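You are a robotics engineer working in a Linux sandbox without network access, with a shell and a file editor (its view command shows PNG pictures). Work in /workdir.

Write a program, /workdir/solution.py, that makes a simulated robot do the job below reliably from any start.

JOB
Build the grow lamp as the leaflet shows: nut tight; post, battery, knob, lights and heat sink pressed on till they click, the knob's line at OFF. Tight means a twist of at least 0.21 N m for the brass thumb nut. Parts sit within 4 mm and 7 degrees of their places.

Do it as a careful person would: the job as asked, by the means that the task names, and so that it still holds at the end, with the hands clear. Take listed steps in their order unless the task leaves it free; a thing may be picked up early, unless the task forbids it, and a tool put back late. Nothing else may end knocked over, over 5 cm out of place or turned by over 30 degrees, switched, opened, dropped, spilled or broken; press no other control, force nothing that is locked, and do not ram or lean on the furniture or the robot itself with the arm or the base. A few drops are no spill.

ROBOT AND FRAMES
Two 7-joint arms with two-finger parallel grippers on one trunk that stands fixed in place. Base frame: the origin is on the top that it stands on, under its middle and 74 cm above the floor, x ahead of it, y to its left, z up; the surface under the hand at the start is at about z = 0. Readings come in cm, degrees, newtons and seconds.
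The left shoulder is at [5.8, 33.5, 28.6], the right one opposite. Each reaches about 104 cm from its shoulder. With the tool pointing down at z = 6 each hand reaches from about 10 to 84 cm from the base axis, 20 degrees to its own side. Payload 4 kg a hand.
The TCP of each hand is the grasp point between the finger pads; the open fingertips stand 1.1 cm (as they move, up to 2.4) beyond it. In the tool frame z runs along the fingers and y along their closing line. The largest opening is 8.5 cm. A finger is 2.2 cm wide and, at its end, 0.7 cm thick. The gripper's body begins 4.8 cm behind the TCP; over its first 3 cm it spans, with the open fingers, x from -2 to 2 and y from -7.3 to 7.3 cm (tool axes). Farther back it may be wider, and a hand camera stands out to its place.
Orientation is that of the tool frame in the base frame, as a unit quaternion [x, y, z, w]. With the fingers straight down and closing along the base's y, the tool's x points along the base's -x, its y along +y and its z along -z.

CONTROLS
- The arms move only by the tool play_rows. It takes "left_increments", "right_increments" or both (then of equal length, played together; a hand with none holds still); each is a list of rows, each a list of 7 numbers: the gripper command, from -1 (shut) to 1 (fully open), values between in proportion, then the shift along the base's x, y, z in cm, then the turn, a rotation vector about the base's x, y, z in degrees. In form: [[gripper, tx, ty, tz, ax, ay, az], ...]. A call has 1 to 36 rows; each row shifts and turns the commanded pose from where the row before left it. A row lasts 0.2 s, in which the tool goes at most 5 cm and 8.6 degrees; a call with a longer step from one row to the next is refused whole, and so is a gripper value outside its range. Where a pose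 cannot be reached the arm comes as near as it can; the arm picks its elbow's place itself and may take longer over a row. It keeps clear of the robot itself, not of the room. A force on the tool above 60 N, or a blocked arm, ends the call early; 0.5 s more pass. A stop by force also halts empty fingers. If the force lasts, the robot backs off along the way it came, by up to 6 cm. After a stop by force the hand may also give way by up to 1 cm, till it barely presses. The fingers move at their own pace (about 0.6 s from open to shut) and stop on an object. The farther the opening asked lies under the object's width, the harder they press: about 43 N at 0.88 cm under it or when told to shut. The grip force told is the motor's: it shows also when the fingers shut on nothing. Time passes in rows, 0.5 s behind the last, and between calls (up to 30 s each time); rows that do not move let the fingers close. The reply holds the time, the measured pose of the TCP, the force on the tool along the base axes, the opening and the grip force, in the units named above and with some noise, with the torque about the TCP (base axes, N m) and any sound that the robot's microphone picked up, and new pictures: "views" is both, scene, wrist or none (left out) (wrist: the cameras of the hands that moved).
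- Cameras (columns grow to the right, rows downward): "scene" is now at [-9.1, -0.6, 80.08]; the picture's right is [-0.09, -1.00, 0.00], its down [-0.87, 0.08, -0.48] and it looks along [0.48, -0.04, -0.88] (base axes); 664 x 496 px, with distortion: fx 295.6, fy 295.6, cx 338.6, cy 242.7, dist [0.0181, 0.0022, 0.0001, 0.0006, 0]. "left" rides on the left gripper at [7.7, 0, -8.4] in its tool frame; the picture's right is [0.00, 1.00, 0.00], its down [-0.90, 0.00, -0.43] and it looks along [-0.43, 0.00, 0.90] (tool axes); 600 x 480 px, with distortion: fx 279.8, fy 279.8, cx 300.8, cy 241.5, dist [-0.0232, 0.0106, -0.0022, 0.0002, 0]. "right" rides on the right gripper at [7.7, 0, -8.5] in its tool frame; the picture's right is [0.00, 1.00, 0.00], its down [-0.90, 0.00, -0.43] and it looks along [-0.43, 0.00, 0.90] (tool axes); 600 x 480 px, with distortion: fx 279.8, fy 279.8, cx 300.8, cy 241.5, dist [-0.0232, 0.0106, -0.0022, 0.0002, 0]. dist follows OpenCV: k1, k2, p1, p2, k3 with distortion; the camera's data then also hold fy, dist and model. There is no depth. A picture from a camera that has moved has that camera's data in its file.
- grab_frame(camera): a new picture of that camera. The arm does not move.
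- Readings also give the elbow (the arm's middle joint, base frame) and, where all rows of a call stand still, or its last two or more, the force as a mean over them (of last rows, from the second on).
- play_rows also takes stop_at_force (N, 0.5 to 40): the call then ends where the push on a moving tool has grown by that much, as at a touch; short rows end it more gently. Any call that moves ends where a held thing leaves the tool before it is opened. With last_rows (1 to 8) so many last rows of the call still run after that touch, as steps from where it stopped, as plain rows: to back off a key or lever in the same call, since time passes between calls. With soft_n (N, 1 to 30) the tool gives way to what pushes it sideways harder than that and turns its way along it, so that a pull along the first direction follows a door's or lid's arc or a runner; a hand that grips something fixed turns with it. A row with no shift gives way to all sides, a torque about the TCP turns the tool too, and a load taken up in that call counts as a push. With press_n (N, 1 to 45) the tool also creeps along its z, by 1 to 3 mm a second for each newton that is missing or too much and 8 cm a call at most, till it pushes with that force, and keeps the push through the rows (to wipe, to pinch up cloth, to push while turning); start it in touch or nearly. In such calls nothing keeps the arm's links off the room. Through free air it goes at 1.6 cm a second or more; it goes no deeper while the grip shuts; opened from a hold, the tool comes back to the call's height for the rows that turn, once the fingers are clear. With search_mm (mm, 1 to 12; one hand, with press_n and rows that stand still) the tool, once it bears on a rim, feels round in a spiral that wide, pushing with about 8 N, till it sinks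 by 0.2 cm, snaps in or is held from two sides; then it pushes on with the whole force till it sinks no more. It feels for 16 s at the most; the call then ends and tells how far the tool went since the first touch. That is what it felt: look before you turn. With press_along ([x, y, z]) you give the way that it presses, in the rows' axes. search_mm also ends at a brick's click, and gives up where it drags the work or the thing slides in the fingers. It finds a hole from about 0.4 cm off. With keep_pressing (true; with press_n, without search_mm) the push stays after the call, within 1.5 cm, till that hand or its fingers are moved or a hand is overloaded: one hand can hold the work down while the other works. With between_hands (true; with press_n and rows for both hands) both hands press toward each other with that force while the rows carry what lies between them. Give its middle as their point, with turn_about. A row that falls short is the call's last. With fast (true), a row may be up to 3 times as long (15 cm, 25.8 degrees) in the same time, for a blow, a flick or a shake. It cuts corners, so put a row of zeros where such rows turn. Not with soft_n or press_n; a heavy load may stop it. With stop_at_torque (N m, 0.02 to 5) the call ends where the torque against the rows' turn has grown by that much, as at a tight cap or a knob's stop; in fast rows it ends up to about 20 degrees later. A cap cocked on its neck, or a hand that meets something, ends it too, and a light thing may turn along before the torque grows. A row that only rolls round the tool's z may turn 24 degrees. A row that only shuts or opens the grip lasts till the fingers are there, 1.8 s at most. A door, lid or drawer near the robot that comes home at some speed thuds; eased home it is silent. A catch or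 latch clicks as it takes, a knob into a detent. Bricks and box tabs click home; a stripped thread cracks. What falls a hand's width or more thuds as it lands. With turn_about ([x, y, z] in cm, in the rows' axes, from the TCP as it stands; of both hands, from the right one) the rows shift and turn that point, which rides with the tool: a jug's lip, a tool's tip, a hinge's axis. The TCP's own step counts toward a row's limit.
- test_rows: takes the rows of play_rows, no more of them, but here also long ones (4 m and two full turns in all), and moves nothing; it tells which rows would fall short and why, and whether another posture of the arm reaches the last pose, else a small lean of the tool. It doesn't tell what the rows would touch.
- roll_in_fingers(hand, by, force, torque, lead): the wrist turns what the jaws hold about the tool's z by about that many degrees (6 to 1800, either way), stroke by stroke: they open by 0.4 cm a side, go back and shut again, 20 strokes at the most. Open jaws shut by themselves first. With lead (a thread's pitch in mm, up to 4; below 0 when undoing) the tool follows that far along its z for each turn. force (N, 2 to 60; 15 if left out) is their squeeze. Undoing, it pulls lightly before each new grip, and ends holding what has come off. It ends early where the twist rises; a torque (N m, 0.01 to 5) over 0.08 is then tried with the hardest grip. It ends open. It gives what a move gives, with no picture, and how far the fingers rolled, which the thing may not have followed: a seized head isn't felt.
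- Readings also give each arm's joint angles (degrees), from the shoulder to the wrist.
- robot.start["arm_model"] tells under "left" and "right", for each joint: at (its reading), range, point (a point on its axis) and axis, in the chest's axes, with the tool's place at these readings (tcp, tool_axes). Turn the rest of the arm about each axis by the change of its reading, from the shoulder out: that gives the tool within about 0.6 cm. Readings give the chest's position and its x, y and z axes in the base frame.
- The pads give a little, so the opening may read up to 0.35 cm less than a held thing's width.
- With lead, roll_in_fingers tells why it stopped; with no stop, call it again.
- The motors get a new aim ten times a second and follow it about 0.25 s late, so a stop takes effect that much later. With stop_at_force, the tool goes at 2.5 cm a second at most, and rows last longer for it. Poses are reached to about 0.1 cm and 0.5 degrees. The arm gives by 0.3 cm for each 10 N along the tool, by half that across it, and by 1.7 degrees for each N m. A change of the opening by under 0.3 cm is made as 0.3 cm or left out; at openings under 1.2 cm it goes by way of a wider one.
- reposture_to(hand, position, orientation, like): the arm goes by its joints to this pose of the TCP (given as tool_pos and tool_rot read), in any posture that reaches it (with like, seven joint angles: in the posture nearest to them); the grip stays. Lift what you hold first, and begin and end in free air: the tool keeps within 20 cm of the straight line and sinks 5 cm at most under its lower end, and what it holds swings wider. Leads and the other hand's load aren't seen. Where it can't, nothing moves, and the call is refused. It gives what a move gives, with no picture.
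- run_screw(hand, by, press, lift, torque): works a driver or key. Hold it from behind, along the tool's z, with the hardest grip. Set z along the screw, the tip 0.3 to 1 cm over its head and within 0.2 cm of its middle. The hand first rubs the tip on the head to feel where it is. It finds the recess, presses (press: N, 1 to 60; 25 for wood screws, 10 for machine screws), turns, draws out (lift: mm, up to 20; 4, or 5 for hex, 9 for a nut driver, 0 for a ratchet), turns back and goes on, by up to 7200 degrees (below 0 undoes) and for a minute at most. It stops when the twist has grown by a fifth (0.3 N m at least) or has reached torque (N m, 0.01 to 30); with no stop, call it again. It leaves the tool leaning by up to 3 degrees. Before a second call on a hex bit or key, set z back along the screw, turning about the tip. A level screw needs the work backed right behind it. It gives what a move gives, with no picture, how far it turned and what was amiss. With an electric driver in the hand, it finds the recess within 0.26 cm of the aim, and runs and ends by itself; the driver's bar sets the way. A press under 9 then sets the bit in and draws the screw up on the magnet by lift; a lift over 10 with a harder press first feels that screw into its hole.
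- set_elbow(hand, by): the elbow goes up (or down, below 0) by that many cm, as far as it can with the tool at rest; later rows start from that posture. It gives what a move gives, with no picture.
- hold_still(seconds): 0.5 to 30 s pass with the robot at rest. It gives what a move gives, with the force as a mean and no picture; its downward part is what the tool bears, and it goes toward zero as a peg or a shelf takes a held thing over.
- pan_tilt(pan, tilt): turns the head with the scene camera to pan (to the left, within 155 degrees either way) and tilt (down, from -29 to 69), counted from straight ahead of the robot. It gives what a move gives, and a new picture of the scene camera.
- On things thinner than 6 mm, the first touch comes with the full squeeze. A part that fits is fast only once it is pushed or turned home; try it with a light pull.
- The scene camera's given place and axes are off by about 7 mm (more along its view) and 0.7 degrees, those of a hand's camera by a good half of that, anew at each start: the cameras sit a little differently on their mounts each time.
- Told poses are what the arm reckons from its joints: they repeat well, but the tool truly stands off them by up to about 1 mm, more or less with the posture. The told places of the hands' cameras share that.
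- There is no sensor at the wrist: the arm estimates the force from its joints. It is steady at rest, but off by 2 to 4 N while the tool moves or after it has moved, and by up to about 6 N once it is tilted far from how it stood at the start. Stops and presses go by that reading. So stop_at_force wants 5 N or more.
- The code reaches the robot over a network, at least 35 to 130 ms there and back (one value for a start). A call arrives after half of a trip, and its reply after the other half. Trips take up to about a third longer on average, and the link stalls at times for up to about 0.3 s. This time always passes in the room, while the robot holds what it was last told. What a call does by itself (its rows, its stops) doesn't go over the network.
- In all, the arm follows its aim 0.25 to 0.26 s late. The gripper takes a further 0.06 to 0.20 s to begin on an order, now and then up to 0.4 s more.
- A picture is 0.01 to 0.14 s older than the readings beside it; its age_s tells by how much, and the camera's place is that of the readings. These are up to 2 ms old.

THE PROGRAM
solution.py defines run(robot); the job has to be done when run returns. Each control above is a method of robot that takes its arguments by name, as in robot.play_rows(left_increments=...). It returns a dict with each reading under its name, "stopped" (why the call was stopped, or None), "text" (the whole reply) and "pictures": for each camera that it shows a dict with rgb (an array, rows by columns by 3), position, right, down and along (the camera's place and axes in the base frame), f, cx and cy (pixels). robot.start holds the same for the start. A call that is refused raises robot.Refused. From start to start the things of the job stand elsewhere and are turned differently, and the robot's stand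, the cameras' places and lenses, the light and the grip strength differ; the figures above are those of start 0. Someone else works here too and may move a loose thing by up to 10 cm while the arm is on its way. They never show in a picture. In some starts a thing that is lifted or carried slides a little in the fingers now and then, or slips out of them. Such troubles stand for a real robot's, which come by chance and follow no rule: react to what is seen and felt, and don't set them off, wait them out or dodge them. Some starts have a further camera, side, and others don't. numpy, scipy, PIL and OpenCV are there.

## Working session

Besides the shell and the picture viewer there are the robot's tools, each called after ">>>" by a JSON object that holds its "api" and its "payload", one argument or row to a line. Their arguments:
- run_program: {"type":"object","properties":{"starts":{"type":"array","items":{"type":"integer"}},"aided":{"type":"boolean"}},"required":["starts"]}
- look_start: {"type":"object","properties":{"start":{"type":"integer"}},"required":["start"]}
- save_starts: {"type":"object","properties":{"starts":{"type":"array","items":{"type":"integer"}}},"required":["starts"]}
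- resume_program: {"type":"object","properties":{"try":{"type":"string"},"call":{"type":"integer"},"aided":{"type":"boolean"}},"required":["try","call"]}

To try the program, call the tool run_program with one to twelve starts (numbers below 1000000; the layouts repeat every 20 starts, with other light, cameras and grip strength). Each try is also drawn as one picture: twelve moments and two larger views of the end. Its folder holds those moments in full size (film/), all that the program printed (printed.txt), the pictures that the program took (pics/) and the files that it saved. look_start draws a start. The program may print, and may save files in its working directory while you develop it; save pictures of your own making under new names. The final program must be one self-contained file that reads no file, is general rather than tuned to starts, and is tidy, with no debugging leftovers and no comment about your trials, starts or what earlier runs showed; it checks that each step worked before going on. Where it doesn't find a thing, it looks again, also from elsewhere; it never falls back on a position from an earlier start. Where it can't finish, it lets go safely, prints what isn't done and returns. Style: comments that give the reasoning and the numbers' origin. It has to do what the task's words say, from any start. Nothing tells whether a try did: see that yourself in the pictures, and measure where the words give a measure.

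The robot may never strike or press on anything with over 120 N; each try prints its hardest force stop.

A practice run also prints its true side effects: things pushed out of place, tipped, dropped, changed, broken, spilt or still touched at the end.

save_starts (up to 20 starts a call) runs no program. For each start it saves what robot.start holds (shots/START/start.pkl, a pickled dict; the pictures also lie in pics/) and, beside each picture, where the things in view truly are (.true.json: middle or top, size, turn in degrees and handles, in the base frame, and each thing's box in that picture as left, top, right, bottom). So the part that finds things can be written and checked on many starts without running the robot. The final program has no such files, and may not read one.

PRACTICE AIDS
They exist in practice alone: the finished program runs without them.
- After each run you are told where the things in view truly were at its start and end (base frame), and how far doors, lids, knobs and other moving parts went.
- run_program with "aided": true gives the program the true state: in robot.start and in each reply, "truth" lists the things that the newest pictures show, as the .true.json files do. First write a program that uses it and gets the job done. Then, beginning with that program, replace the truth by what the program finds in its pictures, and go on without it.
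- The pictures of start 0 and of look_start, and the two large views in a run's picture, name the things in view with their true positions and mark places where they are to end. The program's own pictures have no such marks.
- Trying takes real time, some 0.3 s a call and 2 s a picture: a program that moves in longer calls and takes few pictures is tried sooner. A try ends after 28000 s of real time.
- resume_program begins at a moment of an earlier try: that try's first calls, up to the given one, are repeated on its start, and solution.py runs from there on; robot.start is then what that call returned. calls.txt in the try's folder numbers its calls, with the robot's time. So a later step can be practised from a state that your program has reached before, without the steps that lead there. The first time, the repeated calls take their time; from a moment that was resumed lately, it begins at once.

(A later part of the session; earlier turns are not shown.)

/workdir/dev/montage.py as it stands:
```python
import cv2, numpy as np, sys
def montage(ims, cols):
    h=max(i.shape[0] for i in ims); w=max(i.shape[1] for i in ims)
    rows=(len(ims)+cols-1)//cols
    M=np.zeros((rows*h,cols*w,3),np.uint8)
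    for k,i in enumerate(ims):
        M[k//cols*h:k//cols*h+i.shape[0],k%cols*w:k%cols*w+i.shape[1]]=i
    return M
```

View /workdir/view/a.png

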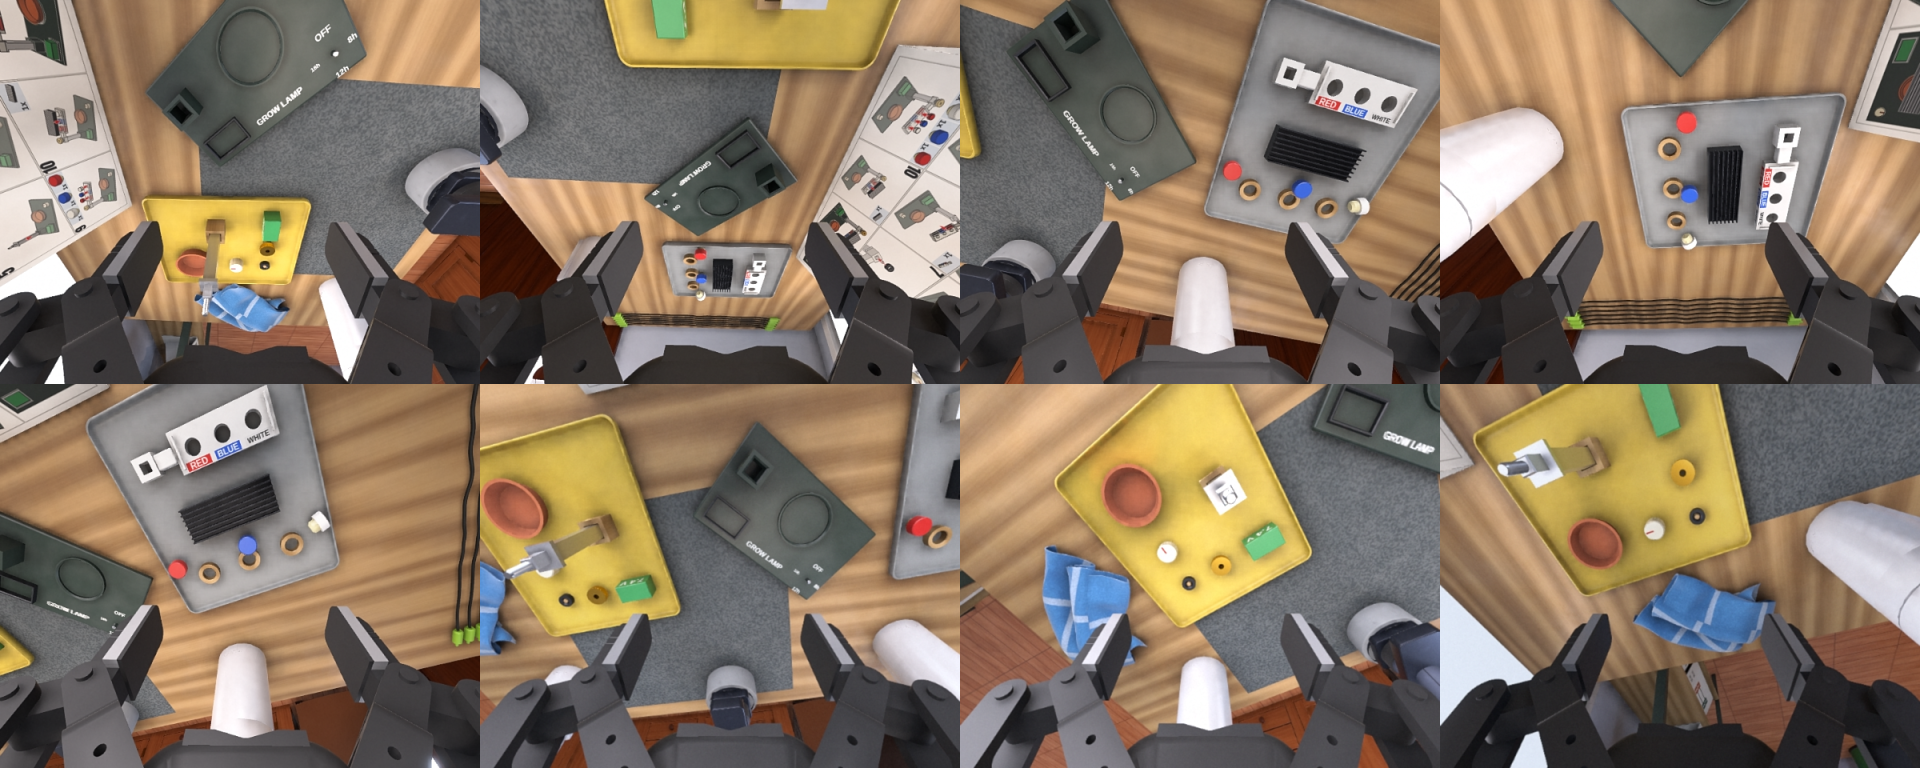

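```bash
cd /workdir; ls src dev; cat src/10_geometry.py
```

```text
dev:
ba.py
base0.py
exp.py
lib.py
m1.py
m2.py
m3.py
meas.py
montage.py
survey.py

src:
10_geometry.py
20_shapes.py
30_vision.py
50_arm.py
import itertools
import math
from dataclasses import dataclass, field
from functools import cached_property, lru_cache

import cv2
import numpy as np
from scipy.ndimage import maximum_filter
from scipy.spatial.transform import Rotation

# ---------------------------------------------------------------- geometry
# Lengths are in cm and angles in degrees.  A pose is a 4 x 4 matrix.

X, Y, Z = np.eye(3)
DOWN = np.diag([-1.0, 1.0, -1.0])       # fingers down, camera towards the robot


def unit(v):
    return v / (np.linalg.norm(v, axis=-1, keepdims=True) + 1e-12)


def wrap(angle, period=360.0):
    return (angle + period / 2) % period - period / 2


def turn(vector):
    """Rotation matrix of a rotation vector."""
    return cv2.Rodrigues(np.radians(np.asarray(vector, float)))[0]


def turn_of(R):
    return Rotation.from_matrix(R).as_rotvec(degrees=True)


def frame(p=(0, 0, 0), R=np.eye(3)):
    T = np.eye(4)
    T[:3, :3], T[:3, 3] = R, p
    return T


def inverse(T):
    return frame(-T[:3, :3].T @ T[:3, 3], T[:3, :3].T)


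def apply(T, points):
    return np.asarray(points, float) @ T[:3, :3].T + T[:3, 3]


def shifted(T, by):
    return frame(T[:3, 3] + by, T[:3, :3])


def nudged(T, step):
    """T after a small shift and turn (six numbers) about its own origin."""
    return frame(T[:3, 3] + step[:3], turn(step[3:]) @ T[:3, :3])


def heading(v):
    return math.degrees(math.atan2(v[1], v[0]))


def angle_between(a, b):
    return math.degrees(math.acos(np.clip(unit(a) @ unit(b), -1, 1)))


def aim(yaw, lean=0.0):
    """Tool pointing down, turned by yaw and leant about its closing line
    (above 0 the wrist moves to the camera's side)."""
    return turn(yaw * Z) @ turn(-lean * Y) @ DOWN


class Shape:
    """A rigid thing: convex solids, the edges a camera sees, and coloured spots."""

    def __init__(self):
        self.solids, self.hull, self._edges, self._spots = [], [], [], []

    def line(self, a, b, side, other=None, smooth=False):
        """An edge between faces with the normals side and other.  A smooth one
        (a facet border of a round face) shows only where it is the outline."""
        a, b = np.asarray(a, float), np.asarray(b, float)
        length = np.linalg.norm(b - a)
        n = int(length / 0.3) + 1
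        rest = np.r_[(b - a) / n, side, side if other is None else other, smooth]
        self._edges += [np.r_[a + (b - a) * (i + 0.5) / n, rest] for i in range(n)]

    @staticmethod
    def outline(at, size, z):
        """Corners of a rectangle (size is a pair) or a circle (size is its radius)."""
        if np.ndim(size):
            xy = np.array([[1, 1], [-1, 1], [-1, -1], [1, -1]]) * np.asarray(size) / 2
        else:
            a = np.linspace(0, 2 * np.pi, 72 if size > 2 else 32, endpoint=False)
            xy = size * np.c_[np.cos(a), np.sin(a)]
        return np.c_[xy + at, np.full(len(xy), z)]

    def mark(self, at, size, z, up=1):
        """The rim of a hole or a label on a level face."""
        ring = self.outline(at, size, z)
        for a, b in zip(ring, np.roll(ring, -1, 0)):
            self.line(a, b, up * Z)
        return self

    def rounding(self, size, z, radius):
        """The outline of a box's rounded top edges."""
        for t in np.radians([0, 22.5, 45, 67.5, 90]):
            ring = self.outline((0, 0), np.subtract(size, 2 * radius * (1 - math.sin(t))),
                                z - radius * (1 - math.cos(t)))
            for a, b in zip(ring, np.roll(ring, -1, 0)):
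                out = unit(np.cross(b - a, Z))
                self.line(a, b, *(math.sin(t + d) * out + math.cos(t + d) * Z
                                  for d in (-np.pi / 16, np.pi / 16)), smooth=True)
        return self

    def prism(self, at, size, z0, z1, top=None, edges='bst', paint=None, pose=np.eye(4)):
        """A box or a cone; edges picks its bottom, side and top edges."""
        low = apply(pose, self.outline(at, size, z0))
        high = apply(pose, self.outline(at, size if top is None else top, z1))
        up, n = pose[:3, 2], len(low)
        sides = unit(np.cross(np.roll(low, -1, 0) - low, high - low))
        for i in range(n if edges else 0):
            j = (i + 1) % n
            if 'b' in edges:
                self.line(low[i], low[j], sides[i], -up)
            if 't' in edges:
                self.line(high[i], high[j], sides[i], up)
            if 's' in edges:
                self.line(low[i], high[i], sides[i], sides[i - 1], smooth=n > 4)
        some = slice(None, None, max(1, n // 16))
        normals = np.vstack([sides[some], up, -up])
        anchors = np.vstack([low[some], high[0], low[0]])
        self.solids.append((normals, (normals * anchors).sum(1)))
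        self.hull.append((low[some], high[some]))
        if paint:
            for i in range(0, n, max(1, n // 8)):
                j = (i + 1) % n
                self.spot((low[i] + low[j] + high[i] + high[j]) / 4, paint, sides[i])
        return self

    def spot(self, p, colour, normal=Z):
        self._spots.append((np.asarray(p, float), np.asarray(normal, float), colour))
        return self

    def spots_round(self, radius, z, colour, up=1):
        for p in self.outline((0, 0), radius, z)[::4 if radius <= 2 else 9]:
            self.spot(p, colour, up * Z)
        return self

    @cached_property
    def edges(self):
        e = np.array(self._edges)
        return e[:, 0:3], e[:, 3:6], e[:, 6:9], e[:, 9:12], e[:, 12] > 0

    @cached_property
    def spots(self):
        return tuple(np.array(column) for column in zip(*self._spots))

    @cached_property
    def corners(self):
        return np.vstack([np.vstack(pair) for pair in self.hull])

    @cached_property
    def skin(self):
        """Points along the solids' edges, a centimetre apart at most."""
        points = []
        for low, high in self.hull:
            for a, b in zip(np.vstack([low, high, low]),
                            np.vstack([np.roll(low, 1, 0), np.roll(high, 1, 0), high])):
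                points.append(np.linspace(a, b, int(np.linalg.norm(b - a)) + 2))
        points = np.vstack(points)
        return points[np.unique(np.round(points / 0.35), axis=0, return_index=True)[1]]

    def gap(self, points):
        """How far each point is outside the shape (at least), below 0 inside."""
        return np.min([(points @ n.T - d).max(1) for n, d in self.solids], axis=0)

    def hides(self, points, eye, margin=-0.02):
        """Which points the solids, grown by margin, hide from the eye."""
        hidden = np.zeros(len(points), bool)
        for n, d in self.solids:
            here, there = points @ n.T - d - margin, eye @ n.T - d - margin
            cross = here / (here - there + 1e-12)
            enter = np.where(here > 0, np.where(there > 0, 2, cross), 0).max(1)
            leave = np.where((here <= 0) & (there > 0), cross, 1).min(1)
            hidden |= enter < leave
        return hidden


def facing(edges, eye):
    """Which edge samples show from the eye (or from each of many eyes)."""
    P, _, A, B, smooth = edges
    a = eye @ A.T > (P * A).sum(1)
    b = eye @ B.T > (P * B).sum(1)
    return np.where(smooth, a ^ b, a | b)
```

```bash
cd /workdir; cat src/20_shapes.py src/30_vision.py
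```

```text
# ---------------------------------------------------------------- the hand

def knuckle(width):
    """(y, z) of a finger's outer pivot: its 5.75 cm link swings about (1.32, -7.75)."""
    sine = (min(width, 8.5) / 2 - 0.55) / 5.75
    return 1.32 + 5.75 * sine, -7.75 + 5.75 * math.sqrt(1 - sine * sine)


def fingertip(width):
    """How far the fingertips stand beyond the TCP: 1.1 cm open, 2.4 cm shut."""
    return knuckle(width)[1] + 4.45


def bar(shape, a, b, breadth, thickness):
    """Adds a link from a to b, both (y, z) in the tool frame."""
    a, b = np.r_[0, a], np.r_[0, b]
    w = unit(b - a)
    shape.prism((0, 0), (breadth, thickness), -0.4, np.linalg.norm(b - a) + 0.4, edges='',
                pose=frame(a, np.c_[X, np.cross(w, X), w]))


@lru_cache(maxsize=None)
def gripper(width):
    """The hand at an opening, measured in pictures that the other hand took of it."""
    shape, tip = Shape(), fingertip(width)
    y, z = knuckle(width)
    swing = math.asin((y - 1.32) / 5.75) - math.asin(3.7 / 5.75)
    crank = (3.06 + 3.17 * math.cos(swing + 0.12), -8.35 - 3.17 * math.sin(swing + 0.12))
    for s in (1, -1):
        shape.prism((0, s * (width / 2 + 0.37)), (2.2, 0.74), tip - 3.8, tip, edges='')
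        shape.prism((0, s * (width / 2 + 0.95)), (1.5, 0.6), tip - 3.8, tip - 0.7, edges='')
        bar(shape, (s * 1.32, -7.75), (s * y, z), 3.9, 1.2)
        bar(shape, (s * y, z + 0.2), (s * (y + 1.8), z - 0.65), 2.7, 1.2)
        bar(shape, (s * (y + 1.8), z - 0.65), (s * crank[0], crank[1]), 2.7, 1.2)
    shape.prism((0, 0), (6.0, 8.4), -10.0, -6.5, top=(3.0, 4.0), edges='')
    shape.prism((0, 0), 4.1, -26.0, -10.0, edges='')
    return shape


@lru_cache(maxsize=None)
def pads(width):
    """The finger pads' edges that a hand's own camera sees."""
    shape, tip = Shape(), fingertip(width)
    for s in (1, -1):
        shape.prism((0, s * (width / 2 + 0.37)), (2.2, 0.74), tip - 3.8, tip, edges='st')
    return shape


# ---------------------------------------------------------------- vision

@dataclass(eq=False)
class Body:
    """A shape at a pose: in the base frame, or in the tool's if it rides with the hand."""
    shape: Shape
    pose: np.ndarray
    in_hand: bool = False
    score: float = 0.0


def sample(image, pixels, mode=cv2.INTER_LINEAR):
    return cv2.remap(image, pixels.astype(np.float32), None, mode, borderMode=cv2.BORDER_REPLICATE)


def told_camera(picture):
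    u, _, vt = np.linalg.svd(np.c_[picture['right'], picture['down'], picture['along']])
    return frame(picture['position'], u @ vt)


class View:
    """One picture of a hand's camera, with the tool's pose and what may hide things."""

    def __init__(self, arm, reply):
        picture = reply['pictures'][arm.side]
        self.arm, self.lens = arm, picture
        self.rgb = picture['rgb'].astype(np.float32)
        self.told = told_camera(picture)
        self.width = reply[arm.side + '_width']
        self.blockers = []
        soft = cv2.GaussianBlur(self.rgb, (0, 0), 0.7)
        self.slopes = [cv2.Sobel(soft, -1, dx, 1 - dx, scale=1 / 8) for dx in (1, 0)]
        self.level = cv2.GaussianBlur(soft.mean(2), (0, 0), 2.5) + 25

    @property
    def camera(self):
        return self.told @ self.arm.correction

    @property
    def tool(self):
        return self.told @ inverse(self.arm.told_mount)

    def place(self, body):
        return self.tool @ body.pose if body.in_hand else body.pose

    def pixels(self, Q):
        """Pixels of points in the camera's frame (OpenCV's lens model)."""
        k1, k2, p1, p2, _ = map(float, self.lens['dist'])
        z = np.maximum(Q[..., 2], 0.5)
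        x, y = np.clip(Q[..., 0] / z, -3, 3), np.clip(Q[..., 1] / z, -3, 3)
        r = x * x + y * y
        s = 1 + k1 * r + k2 * r * r
        u = self.lens['f'] * (x * s + 2 * p1 * x * y + p2 * (r + 2 * x * x)) + self.lens['cx']
        v = self.lens['fy'] * (y * s + p1 * (r + 2 * y * y) + 2 * p2 * x * y) + self.lens['cy']
        return np.stack([u, v], -1)

    def within(self, uv, border=4):
        h, w = self.level.shape
        u, v = uv[..., 0], uv[..., 1]
        return (u > border) & (v > border) & (u < w - 1 - border) & (v < h - 1 - border)

    def unblocked(self, points, body=None):
        """Which points (base frame) neither the hand nor another known thing hides."""
        eye = self.camera[:3, 3]
        clear = np.ones(len(points), bool)
        for other in [Body(gripper(self.width), np.eye(4), True)] + self.blockers:
            if body is not None and (other.shape is body.shape or body.shape is pads(self.width)):
                continue
            back = inverse(self.place(other))
            # Edges close to another outline are spoilt by the blur; what is held
            # touches the fingers and can spare no margin.
            margin = -0.03 if body is not None and body.in_hand or not other.in_hand else 0.15
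            clear[clear] = ~other.shape.hides(apply(back, points[clear]), apply(back, eye), margin)
        return clear

    def shown(self, body):
        """Indices of the body's edge samples that are in sight."""
        T, P = self.place(body), body.shape.edges[0]
        eye = apply(inverse(T), self.camera[:3, 3])
        Q = apply(inverse(self.camera) @ T, P)
        index = np.flatnonzero(facing(body.shape.edges, eye) & self.within(self.pixels(Q)) & (Q[:, 2] > 2))
        index = index[~body.shape.hides(P[index], eye)]
        return index[self.unblocked(apply(T, P[index]), body)]

    def trace(self, body, index, reach):
        """Looks across each edge sample for the picture's edge, within about reach
        pixels.  Gives the samples (camera frame), the pixel normals, the offsets
        found, their strengths (0 to 1) and the pixel length each one stands for."""
        T = inverse(self.camera) @ self.place(body)
        Q = apply(T, body.shape.edges[0][index])
        uv = self.pixels(Q)
        along = self.pixels(Q + body.shape.edges[1][index] @ T[:3, :3].T) - uv
        length = np.linalg.norm(along, axis=1)
        along = unit(along)
        across = along[:, ::-1] * [1, -1]
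        steps = np.arange(-math.ceil(4 * reach) - 1, math.ceil(4 * reach) + 2) / 2
        sums = [0, 0]
        for slide in (-1.5, 0, 1.5):
            grid = (uv + slide * along)[:, None] + steps[:, None] * across[:, None]
            for k in (0, 1):
                sums[k] = sums[k] + sample(self.slopes[k], grid, cv2.INTER_CUBIC) / 3
        rise, drift = (np.linalg.norm(sums[0] * d[:, None, :1] + sums[1] * d[:, None, 1:], axis=2)
                       for d in (across, along))
        contrast = np.maximum(rise - drift, 0) / sample(self.level, grid)
        strength = contrast ** 2 / (contrast ** 2 + EDGE_CONTRAST ** 2)
        peak = (rise[:, 1:-1] >= rise[:, :-2]) & (rise[:, 1:-1] > rise[:, 2:])
        merit = peak * (strength * np.sqrt(contrast) * np.exp(-(steps / reach) ** 2 / 2))[:, 1:-1]
        rows, k = np.arange(len(Q)), merit.argmax(1) + 1
        a, b, c = rise[rows, k - 1], rise[rows, k], rise[rows, k + 1]
        offset = steps[k] + 0.25 * np.clip((a - c) / (a - 2 * b + c - 1e-9), -1, 1)
        return Q, across, offset, strength[rows, k] * peak[rows, k - 1], length

    def pull(self, body, index, reach):
        """The edges' pull on the body, as weighted least-squares rows: the gradient
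        of each offset by its point (camera frame), the points, and the offsets."""
        Q, across, offset, strength, length = self.trace(body, index, reach)
        g = np.c_[across, -(across * Q[:, :2]).sum(1) / Q[:, 2]] * self.lens['f'] / Q[:, 2:]
        # An edge is good to about half a pixel, and errs alike over some ten pixels.
        w = np.sqrt(strength * np.minimum(length / 10, 1) / (1 + (2 * offset / reach) ** 2)) / 0.5
        return g * w[:, None], Q, offset * w


EDGE_CONTRAST = 0.02        # slope per pixel, as a share of the brightness: twice the grain
COARSE, FINE = (5, 4, 3, 2, 2, 1.5, 1.2, 1.2), (2.5, 2, 1.5, 1.2, 1.2)     # reaches, pixels


def pose_rows(view, body, g, Q):
    """Rows for a shift and turn of the body in its parent's axes."""
    M = view.arm.mount if body.in_hand else view.camera
    g = g @ M[:3, :3].T
    return np.c_[g, np.radians(np.cross(apply(M, Q) - body.pose[:3, 3], g))]


def fit(body, views, sigma, reaches=FINE):
    """The body moved onto its edges in the views.  sigma is how well its pose was
    known: three shifts and three turns in its parent's axes."""
    body, start = Body(body.shape, body.pose, body.in_hand), body.pose
    prior = 1 / np.maximum(sigma, 1e-4) ** 2
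    for n, reach in enumerate(reaches):
        if n % 3 == 0:
            indices = [view.shown(body) for view in views]
        H = np.diag(prior)
        b = -prior * np.r_[body.pose[:3, 3] - start[:3, 3], turn_of(body.pose[:3, :3] @ start[:3, :3].T)]
        for view, index in zip(views, indices):
            if len(index):
                g, Q, r = view.pull(body, index, reach)
                J = pose_rows(view, body, g, Q)
                H, b = H + J.T @ J, b + J.T @ r
        body.pose = nudged(body.pose, np.linalg.solve(H, b))
    body.score = agreement(body, views, indices)
    return body


def agreement(body, views, indices):
    """The share of the edges in sight that the pictures bear out."""
    found, sought = 0.0, 10.0
    for view, index in zip(views, indices):
        if len(index):
            _, _, offset, strength, length = view.trace(body, index, 1.2)
            found += (length * strength * np.exp(-(offset / 1.2) ** 2 / 2)).sum()
            sought += length.sum()
    return found / sought
```

```bash
cd /workdir; cat src/50_arm.py dev/survey.py dev/lib.py
```

```text
# ---------------------------------------------------------------- the arms

UPPER_ARM, FOREARM, HAND = 42.1, 31.45, 30.95       # link lengths in arm_model
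NEAREST, FARTHEST = 25.5, 72.0      # wrist from shoulder, a little inside the elbow's range
OPEN = 8.5


class Setback(Exception):
    """A step went wrong in a way that another look and try may mend."""


def yaw_and_lean(R):
    """A tool orientation as a yaw followed by a lean (a level rotation vector)."""
    lean = unit(np.cross(R[:, 2], Z)) * angle_between(-R[:, 2], Z)
    return heading((turn(-lean) @ R @ DOWN)[:, 0]), lean


def offset(A, B):
    """The shift and turn (six numbers) that take pose A to pose B."""
    return np.r_[B[:3, 3] - A[:3, 3], turn_of(B[:3, :3] @ A[:3, :3].T)]


class Arm:
    """One arm with its hand and camera."""

    def __init__(self, robot, side):
        self.robot, self.side, self.reply = robot, side, robot.start
        self.sign = 1 if side == 'right' else -1        # the arms are mirror images
        self.shoulder = np.array([6.0, -33.0 * self.sign, robot.start['chest position'][2]])
        self.told_mount, self.mounts_read = np.eye(4), 0
        self.correction = np.eye(4)     # the true camera in the frame of the told one
        self.order = self.pose          # the commanded pose, to which the rows add
        self.opening = OPEN
        self.held = None
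        self.clicks = 0

    @property
    def pose(self):
        R = Rotation.from_quat(self.reply[self.side + '_tool_rot']).as_matrix()
        return frame(self.reply[self.side + '_tool_pos'], R)

    @property
    def width(self):
        return self.reply[self.side + '_width']

    @property
    def joints(self):
        return np.array(self.reply[self.side + '_joint angles'])

    @property
    def mount(self):
        return self.told_mount @ self.correction

    def polar(self, T):
        """Bearing, level distance and height of the wrist, from the shoulder."""
        d = T[:3, 3] - HAND * T[:3, 2] - self.shoulder
        return heading(d), math.hypot(d[0], d[1]), d[2]

    def twist(self, T):
        """About where the last joint stands at a pose; it ends at 175 either way."""
        return wrap(180 + self.sign * (yaw_and_lean(T[:3, :3])[0] - self.polar(T)[0]))

    def posture(self, T):
        """The joint angles of a pose with the elbow straight up."""
        bearing, out, up = self.polar(T)
        span = np.clip(math.hypot(out, up), 12, UPPER_ARM + FOREARM - 0.01)
        bend = math.acos((span ** 2 - UPPER_ARM ** 2 - FOREARM ** 2) / (2 * UPPER_ARM * FOREARM))
        dip = math.atan2(out, up) - math.asin(FOREARM * math.sin(bend) / span)
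        M = (turn(bearing * Z) @ turn(math.degrees(dip + bend) * Y)).T @ T[:3, :3]
        roll = wrap(heading(M[:, 2]), 180)
        M = turn(-roll * Z) @ M
        return np.array([self.sign * bearing, math.degrees(dip), 0, math.degrees(bend), -self.sign * roll,
                         heading(M[[2, 0], 2]), wrap(180 - self.sign * heading(M[1, [1, 0]]))])

    def reaches(self, T):
        """Whether the pose is well inside the joints' ranges."""
        _, out, up = self.polar(T)
        if not NEAREST <= math.hypot(out, up) <= FARTHEST or out < 12 or abs(self.twist(T)) > 150:
            return False
        return abs(self.posture(T)[5]) < 108

    def swing(self, A, B):
        """Poses from A to B along which the wrist circles the shoulder and the
        last joint keeps off its ends."""
        ends = []
        for T in (A, B):
            bearing, out, up = self.polar(T)
            yaw = bearing + self.sign * (self.twist(T) - 180)
            ends.append(np.r_[bearing, out, up, yaw, yaw_and_lean(T[:3, :3])[1]])
        change = np.abs(ends[1] - ends[0])
        steps = max(np.linalg.norm(B[:3, 3] - A[:3, 3]) / 3.5, (change[3] + np.linalg.norm(change[4:])) / 8)
        poses = []
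        for bearing, out, up, yaw, *lean in np.linspace(*ends, int(steps) + 2)[1:]:
            R = turn(lean) @ aim(yaw)
            poses.append(frame(self.shoulder + turn(bearing * Z) @ [out, 0, up] + HAND * R[:, 2], R))
        return poses

    def rows(self, path, step=4.5):
        rows = []
        for A, B in zip([self.order] + path, path):
            d = offset(A, B)
            n = int(max(np.linalg.norm(d[:3]) / step, np.linalg.norm(d[3:]) / 8.4)) + 1
            rows += [[self.opening / 4.25 - 1, *(d / n).tolist()]] * n
        return rows

    def take(self, reply):
        self.reply = reply
        self.clicks += any(line.startswith('heard') and 'snap' in line
                           for line in reply['text'].splitlines())
        return reply

    def play(self, rows, **options):
        return self.take(self.robot.play_rows(**{self.side + '_increments': rows}, **options))

    def move(self, path, step=4.5):
        rows = self.rows(path, step)
        for i in range(0, len(rows), 36):
            self.play(rows[i:i + 36])
        self.order = path[-1]

    def tidy(self):
        """Puts the elbow back up if it has wandered, before a joint runs out of range."""
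        like = self.posture(self.order)
        if abs(self.joints[2]) > 30:
            self.take(self.robot.reposture_to(
                hand=self.side, position=self.order[:3, 3].tolist(), like=like.tolist(),
                orientation=Rotation.from_matrix(self.order[:3, :3]).as_quat().tolist()))

    def look(self):
        """A picture at rest.  The camera's place on the hand is averaged over all of
        them, as each reading of the tool is off by some 0.3 mm."""
        self.play(self.rows([self.order]), views='wrist')
        view = View(self, self.reply)
        self.mounts_read += 1
        reading = inverse(self.pose) @ view.told
        self.told_mount = nudged(self.told_mount, offset(self.told_mount, reading) / self.mounts_read)
        return view
import pickle
SURVEY = ((32, 0, -135, 10), (32, 0, -45, 0), (32, 0, 45, 15), (32, 0, 135, 0), (31, 22, 0, 0), (28, 30, 90, 5), (31, 38, 0, 0))
def viewpoint(arm, target, twist, lean, height):
    yaw = heading(target - arm.shoulder) + arm.sign * (twist - 180)
    R = aim(yaw, lean)
    ray = R @ arm.told_mount[:3, :3] @ unit(np.array([0, -0.2, 1]))
    offset = R @ arm.told_mount[:3, 3]
    return frame(target + ray * (height + offset[2] - target[2]) / ray[2] - offset, R)
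def run(robot):
    np.set_printoptions(precision=2,suppress=True,linewidth=200)
    arms=[Arm(robot,s) for s in ('right','left')]
    log=[robot.start]; f=open('log.txt','w')
    for a in arms: a.told_mount=inverse(a.pose)@told_camera(robot.start['pictures'][a.side])
    def go(a,T):
        p=a.swing(a.order,T)
        for i in range(0,len(p),16):
            q=a.joints; t=a.reply['time_s']; a.tidy()
            if a.reply['time_s']!=t: print('  tidy',q,a.joints,round(a.reply['time_s']-t,1),offset(a.order,a.pose),file=f)
            a.move(p[i:i+16])
        e=offset(T,a.pose); print(a.side,T[:3,3],e,a.joints,a.posture(T).round(),file=f)
        if np.abs(e).max()>1: print('OFF',a.side,T[:3,3])
    park=lambda a: go(a,frame([38,-57*a.sign,27],aim(-150*a.sign)))
    park(arms[1])
    for a in arms:
        for x,dy,tw,lean in SURVEY:
            go(a,viewpoint(a,np.array([x,-4-a.sign*dy,0.]),tw,lean,24)); a.look(); log.append(a.reply)
        park(a)
    pickle.dump(log,open('log.pkl','wb'))
import sys, glob, pickle, os
sys.path.insert(0,'/workdir/dev')
from montage import montage
for _f in sorted(glob.glob('/workdir/src/*.py')): exec(compile(open(_f).read(),_f,'exec'))
np.set_printoptions(precision=2,suppress=True,linewidth=160)
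class FakeArm:
    def __init__(s,side,x=np.zeros(6)):
        s.side=side
        a=np.radians(25.45)
        s.told_mount=frame([7.638,-0.027,-8.542],turn([-.03,0,.06])@np.c_[[0,1,0],[-np.cos(a),0,-np.sin(a)],[-np.sin(a),0,np.cos(a)]])
        s.mount=s.told_mount@frame(x[:3],turn(x[3:]))
def overlay(view,bodies,scale=3,box=None,gam=1.,pad=15):
    pts=[]
    for b in bodies:
        i=view.shown(b)
        if not len(i): continue
        T=inverse(view.camera)@view.place(b); Q=apply(T,b.shape.edges[0][i]); pts.append(view.pixels(Q))
    pts=np.vstack(pts) if pts else np.array([[0,0],[599,479.]])
    if box is None: box=np.r_[np.maximum(pts.min(0)-pad,0),np.minimum(pts.max(0)+pad,[600,480])].astype(int)
    im=(255*(view.rgb[box[1]:box[3],box[0]:box[2],::-1]/255)**gam).astype(np.uint8)
    if scale>20: scale=scale/max(im.shape[:2])
    im=cv2.resize(im,None,fx=scale,fy=scale,interpolation=cv2.INTER_CUBIC)
    for p in (pts-box[:2]+.5)*scale-.5: cv2.circle(im,tuple((p*8).round().astype(int)),8,(255,0,255),-1,cv2.LINE_AA,3)
    return im[::-1,::-1].copy()
def dimfit(build,p0,poses,viewsets,sig,reaches=(3,2,2,1.5,1.2,1.2,1,1),free=None,in_hand=False,psig=.1):
    """fit dimensions (dict) and poses (one per view set)"""
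    p=dict(p0); names=free or list(p); poses=list(poses); start=list(poses)
    for reach in reaches:
        sh=build(**p); dP=[]
        for n in names:
            s2=build(**{**p,n:p[n]+1e-6}); dP.append((s2.edges[0]-sh.edges[0])/1e-6 if len(s2.edges[0])==len(sh.edges[0]) else (sh.edges[0]-build(**{**p,n:p[n]-1e-6}).edges[0])/1e-6)
        m=len(names); N=m+6*len(poses); pr=np.r_[np.full(m,1/psig**2),np.tile(1/np.maximum(sig,1e-4)**2,len(poses))]
        H=np.diag(pr); b=-pr*np.r_[[p[n]-p0[n] for n in names],np.concatenate([np.r_[a[:3,3]-s[:3,3],turn_of(a[:3,:3]@s[:3,:3].T)] for a,s in zip(poses,start)])]
        for k,views in enumerate(viewsets):
            body=Body(sh,poses[k],in_hand)
            for v in views:
                i=v.shown(body)
                if not len(i): continue
                g,Q,r=v.pull(body,i,reach); R=(inverse(v.camera)@v.place(body))[:3,:3]
                J=np.zeros((len(r),N)); J[:,m+6*k:m+6*k+6]=pose_rows(v,body,g,Q)
                for j,d in enumerate(dP): J[:,j]=(g*(d[i]@R.T)).sum(1)
                H+=J.T@J; b+=J.T@r
        x=np.linalg.solve(H,b)
        for j,n in enumerate(names): p[n]+=x[j]
        poses=[nudged(T,x[m+6*k:m+6*k+6]) for k,T in enumerate(poses)]
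    sd=np.sqrt(np.diag(np.linalg.inv(H)))
    print(' '.join(f'{n}={p[n]:.3f}({sd[j]*1000:.0f})' for j,n in enumerate(names)))
    sh=build(**p); bodies=[Body(sh,T,in_hand) for T in poses]
    for b,vs in zip(bodies,viewsets): print('  pose',b.pose[:3,3],turn_of(b.pose[:3,:3]),'score %.2f'%agreement(b,vs,[v.shown(b) for v in vs]))
    return p,bodies
```

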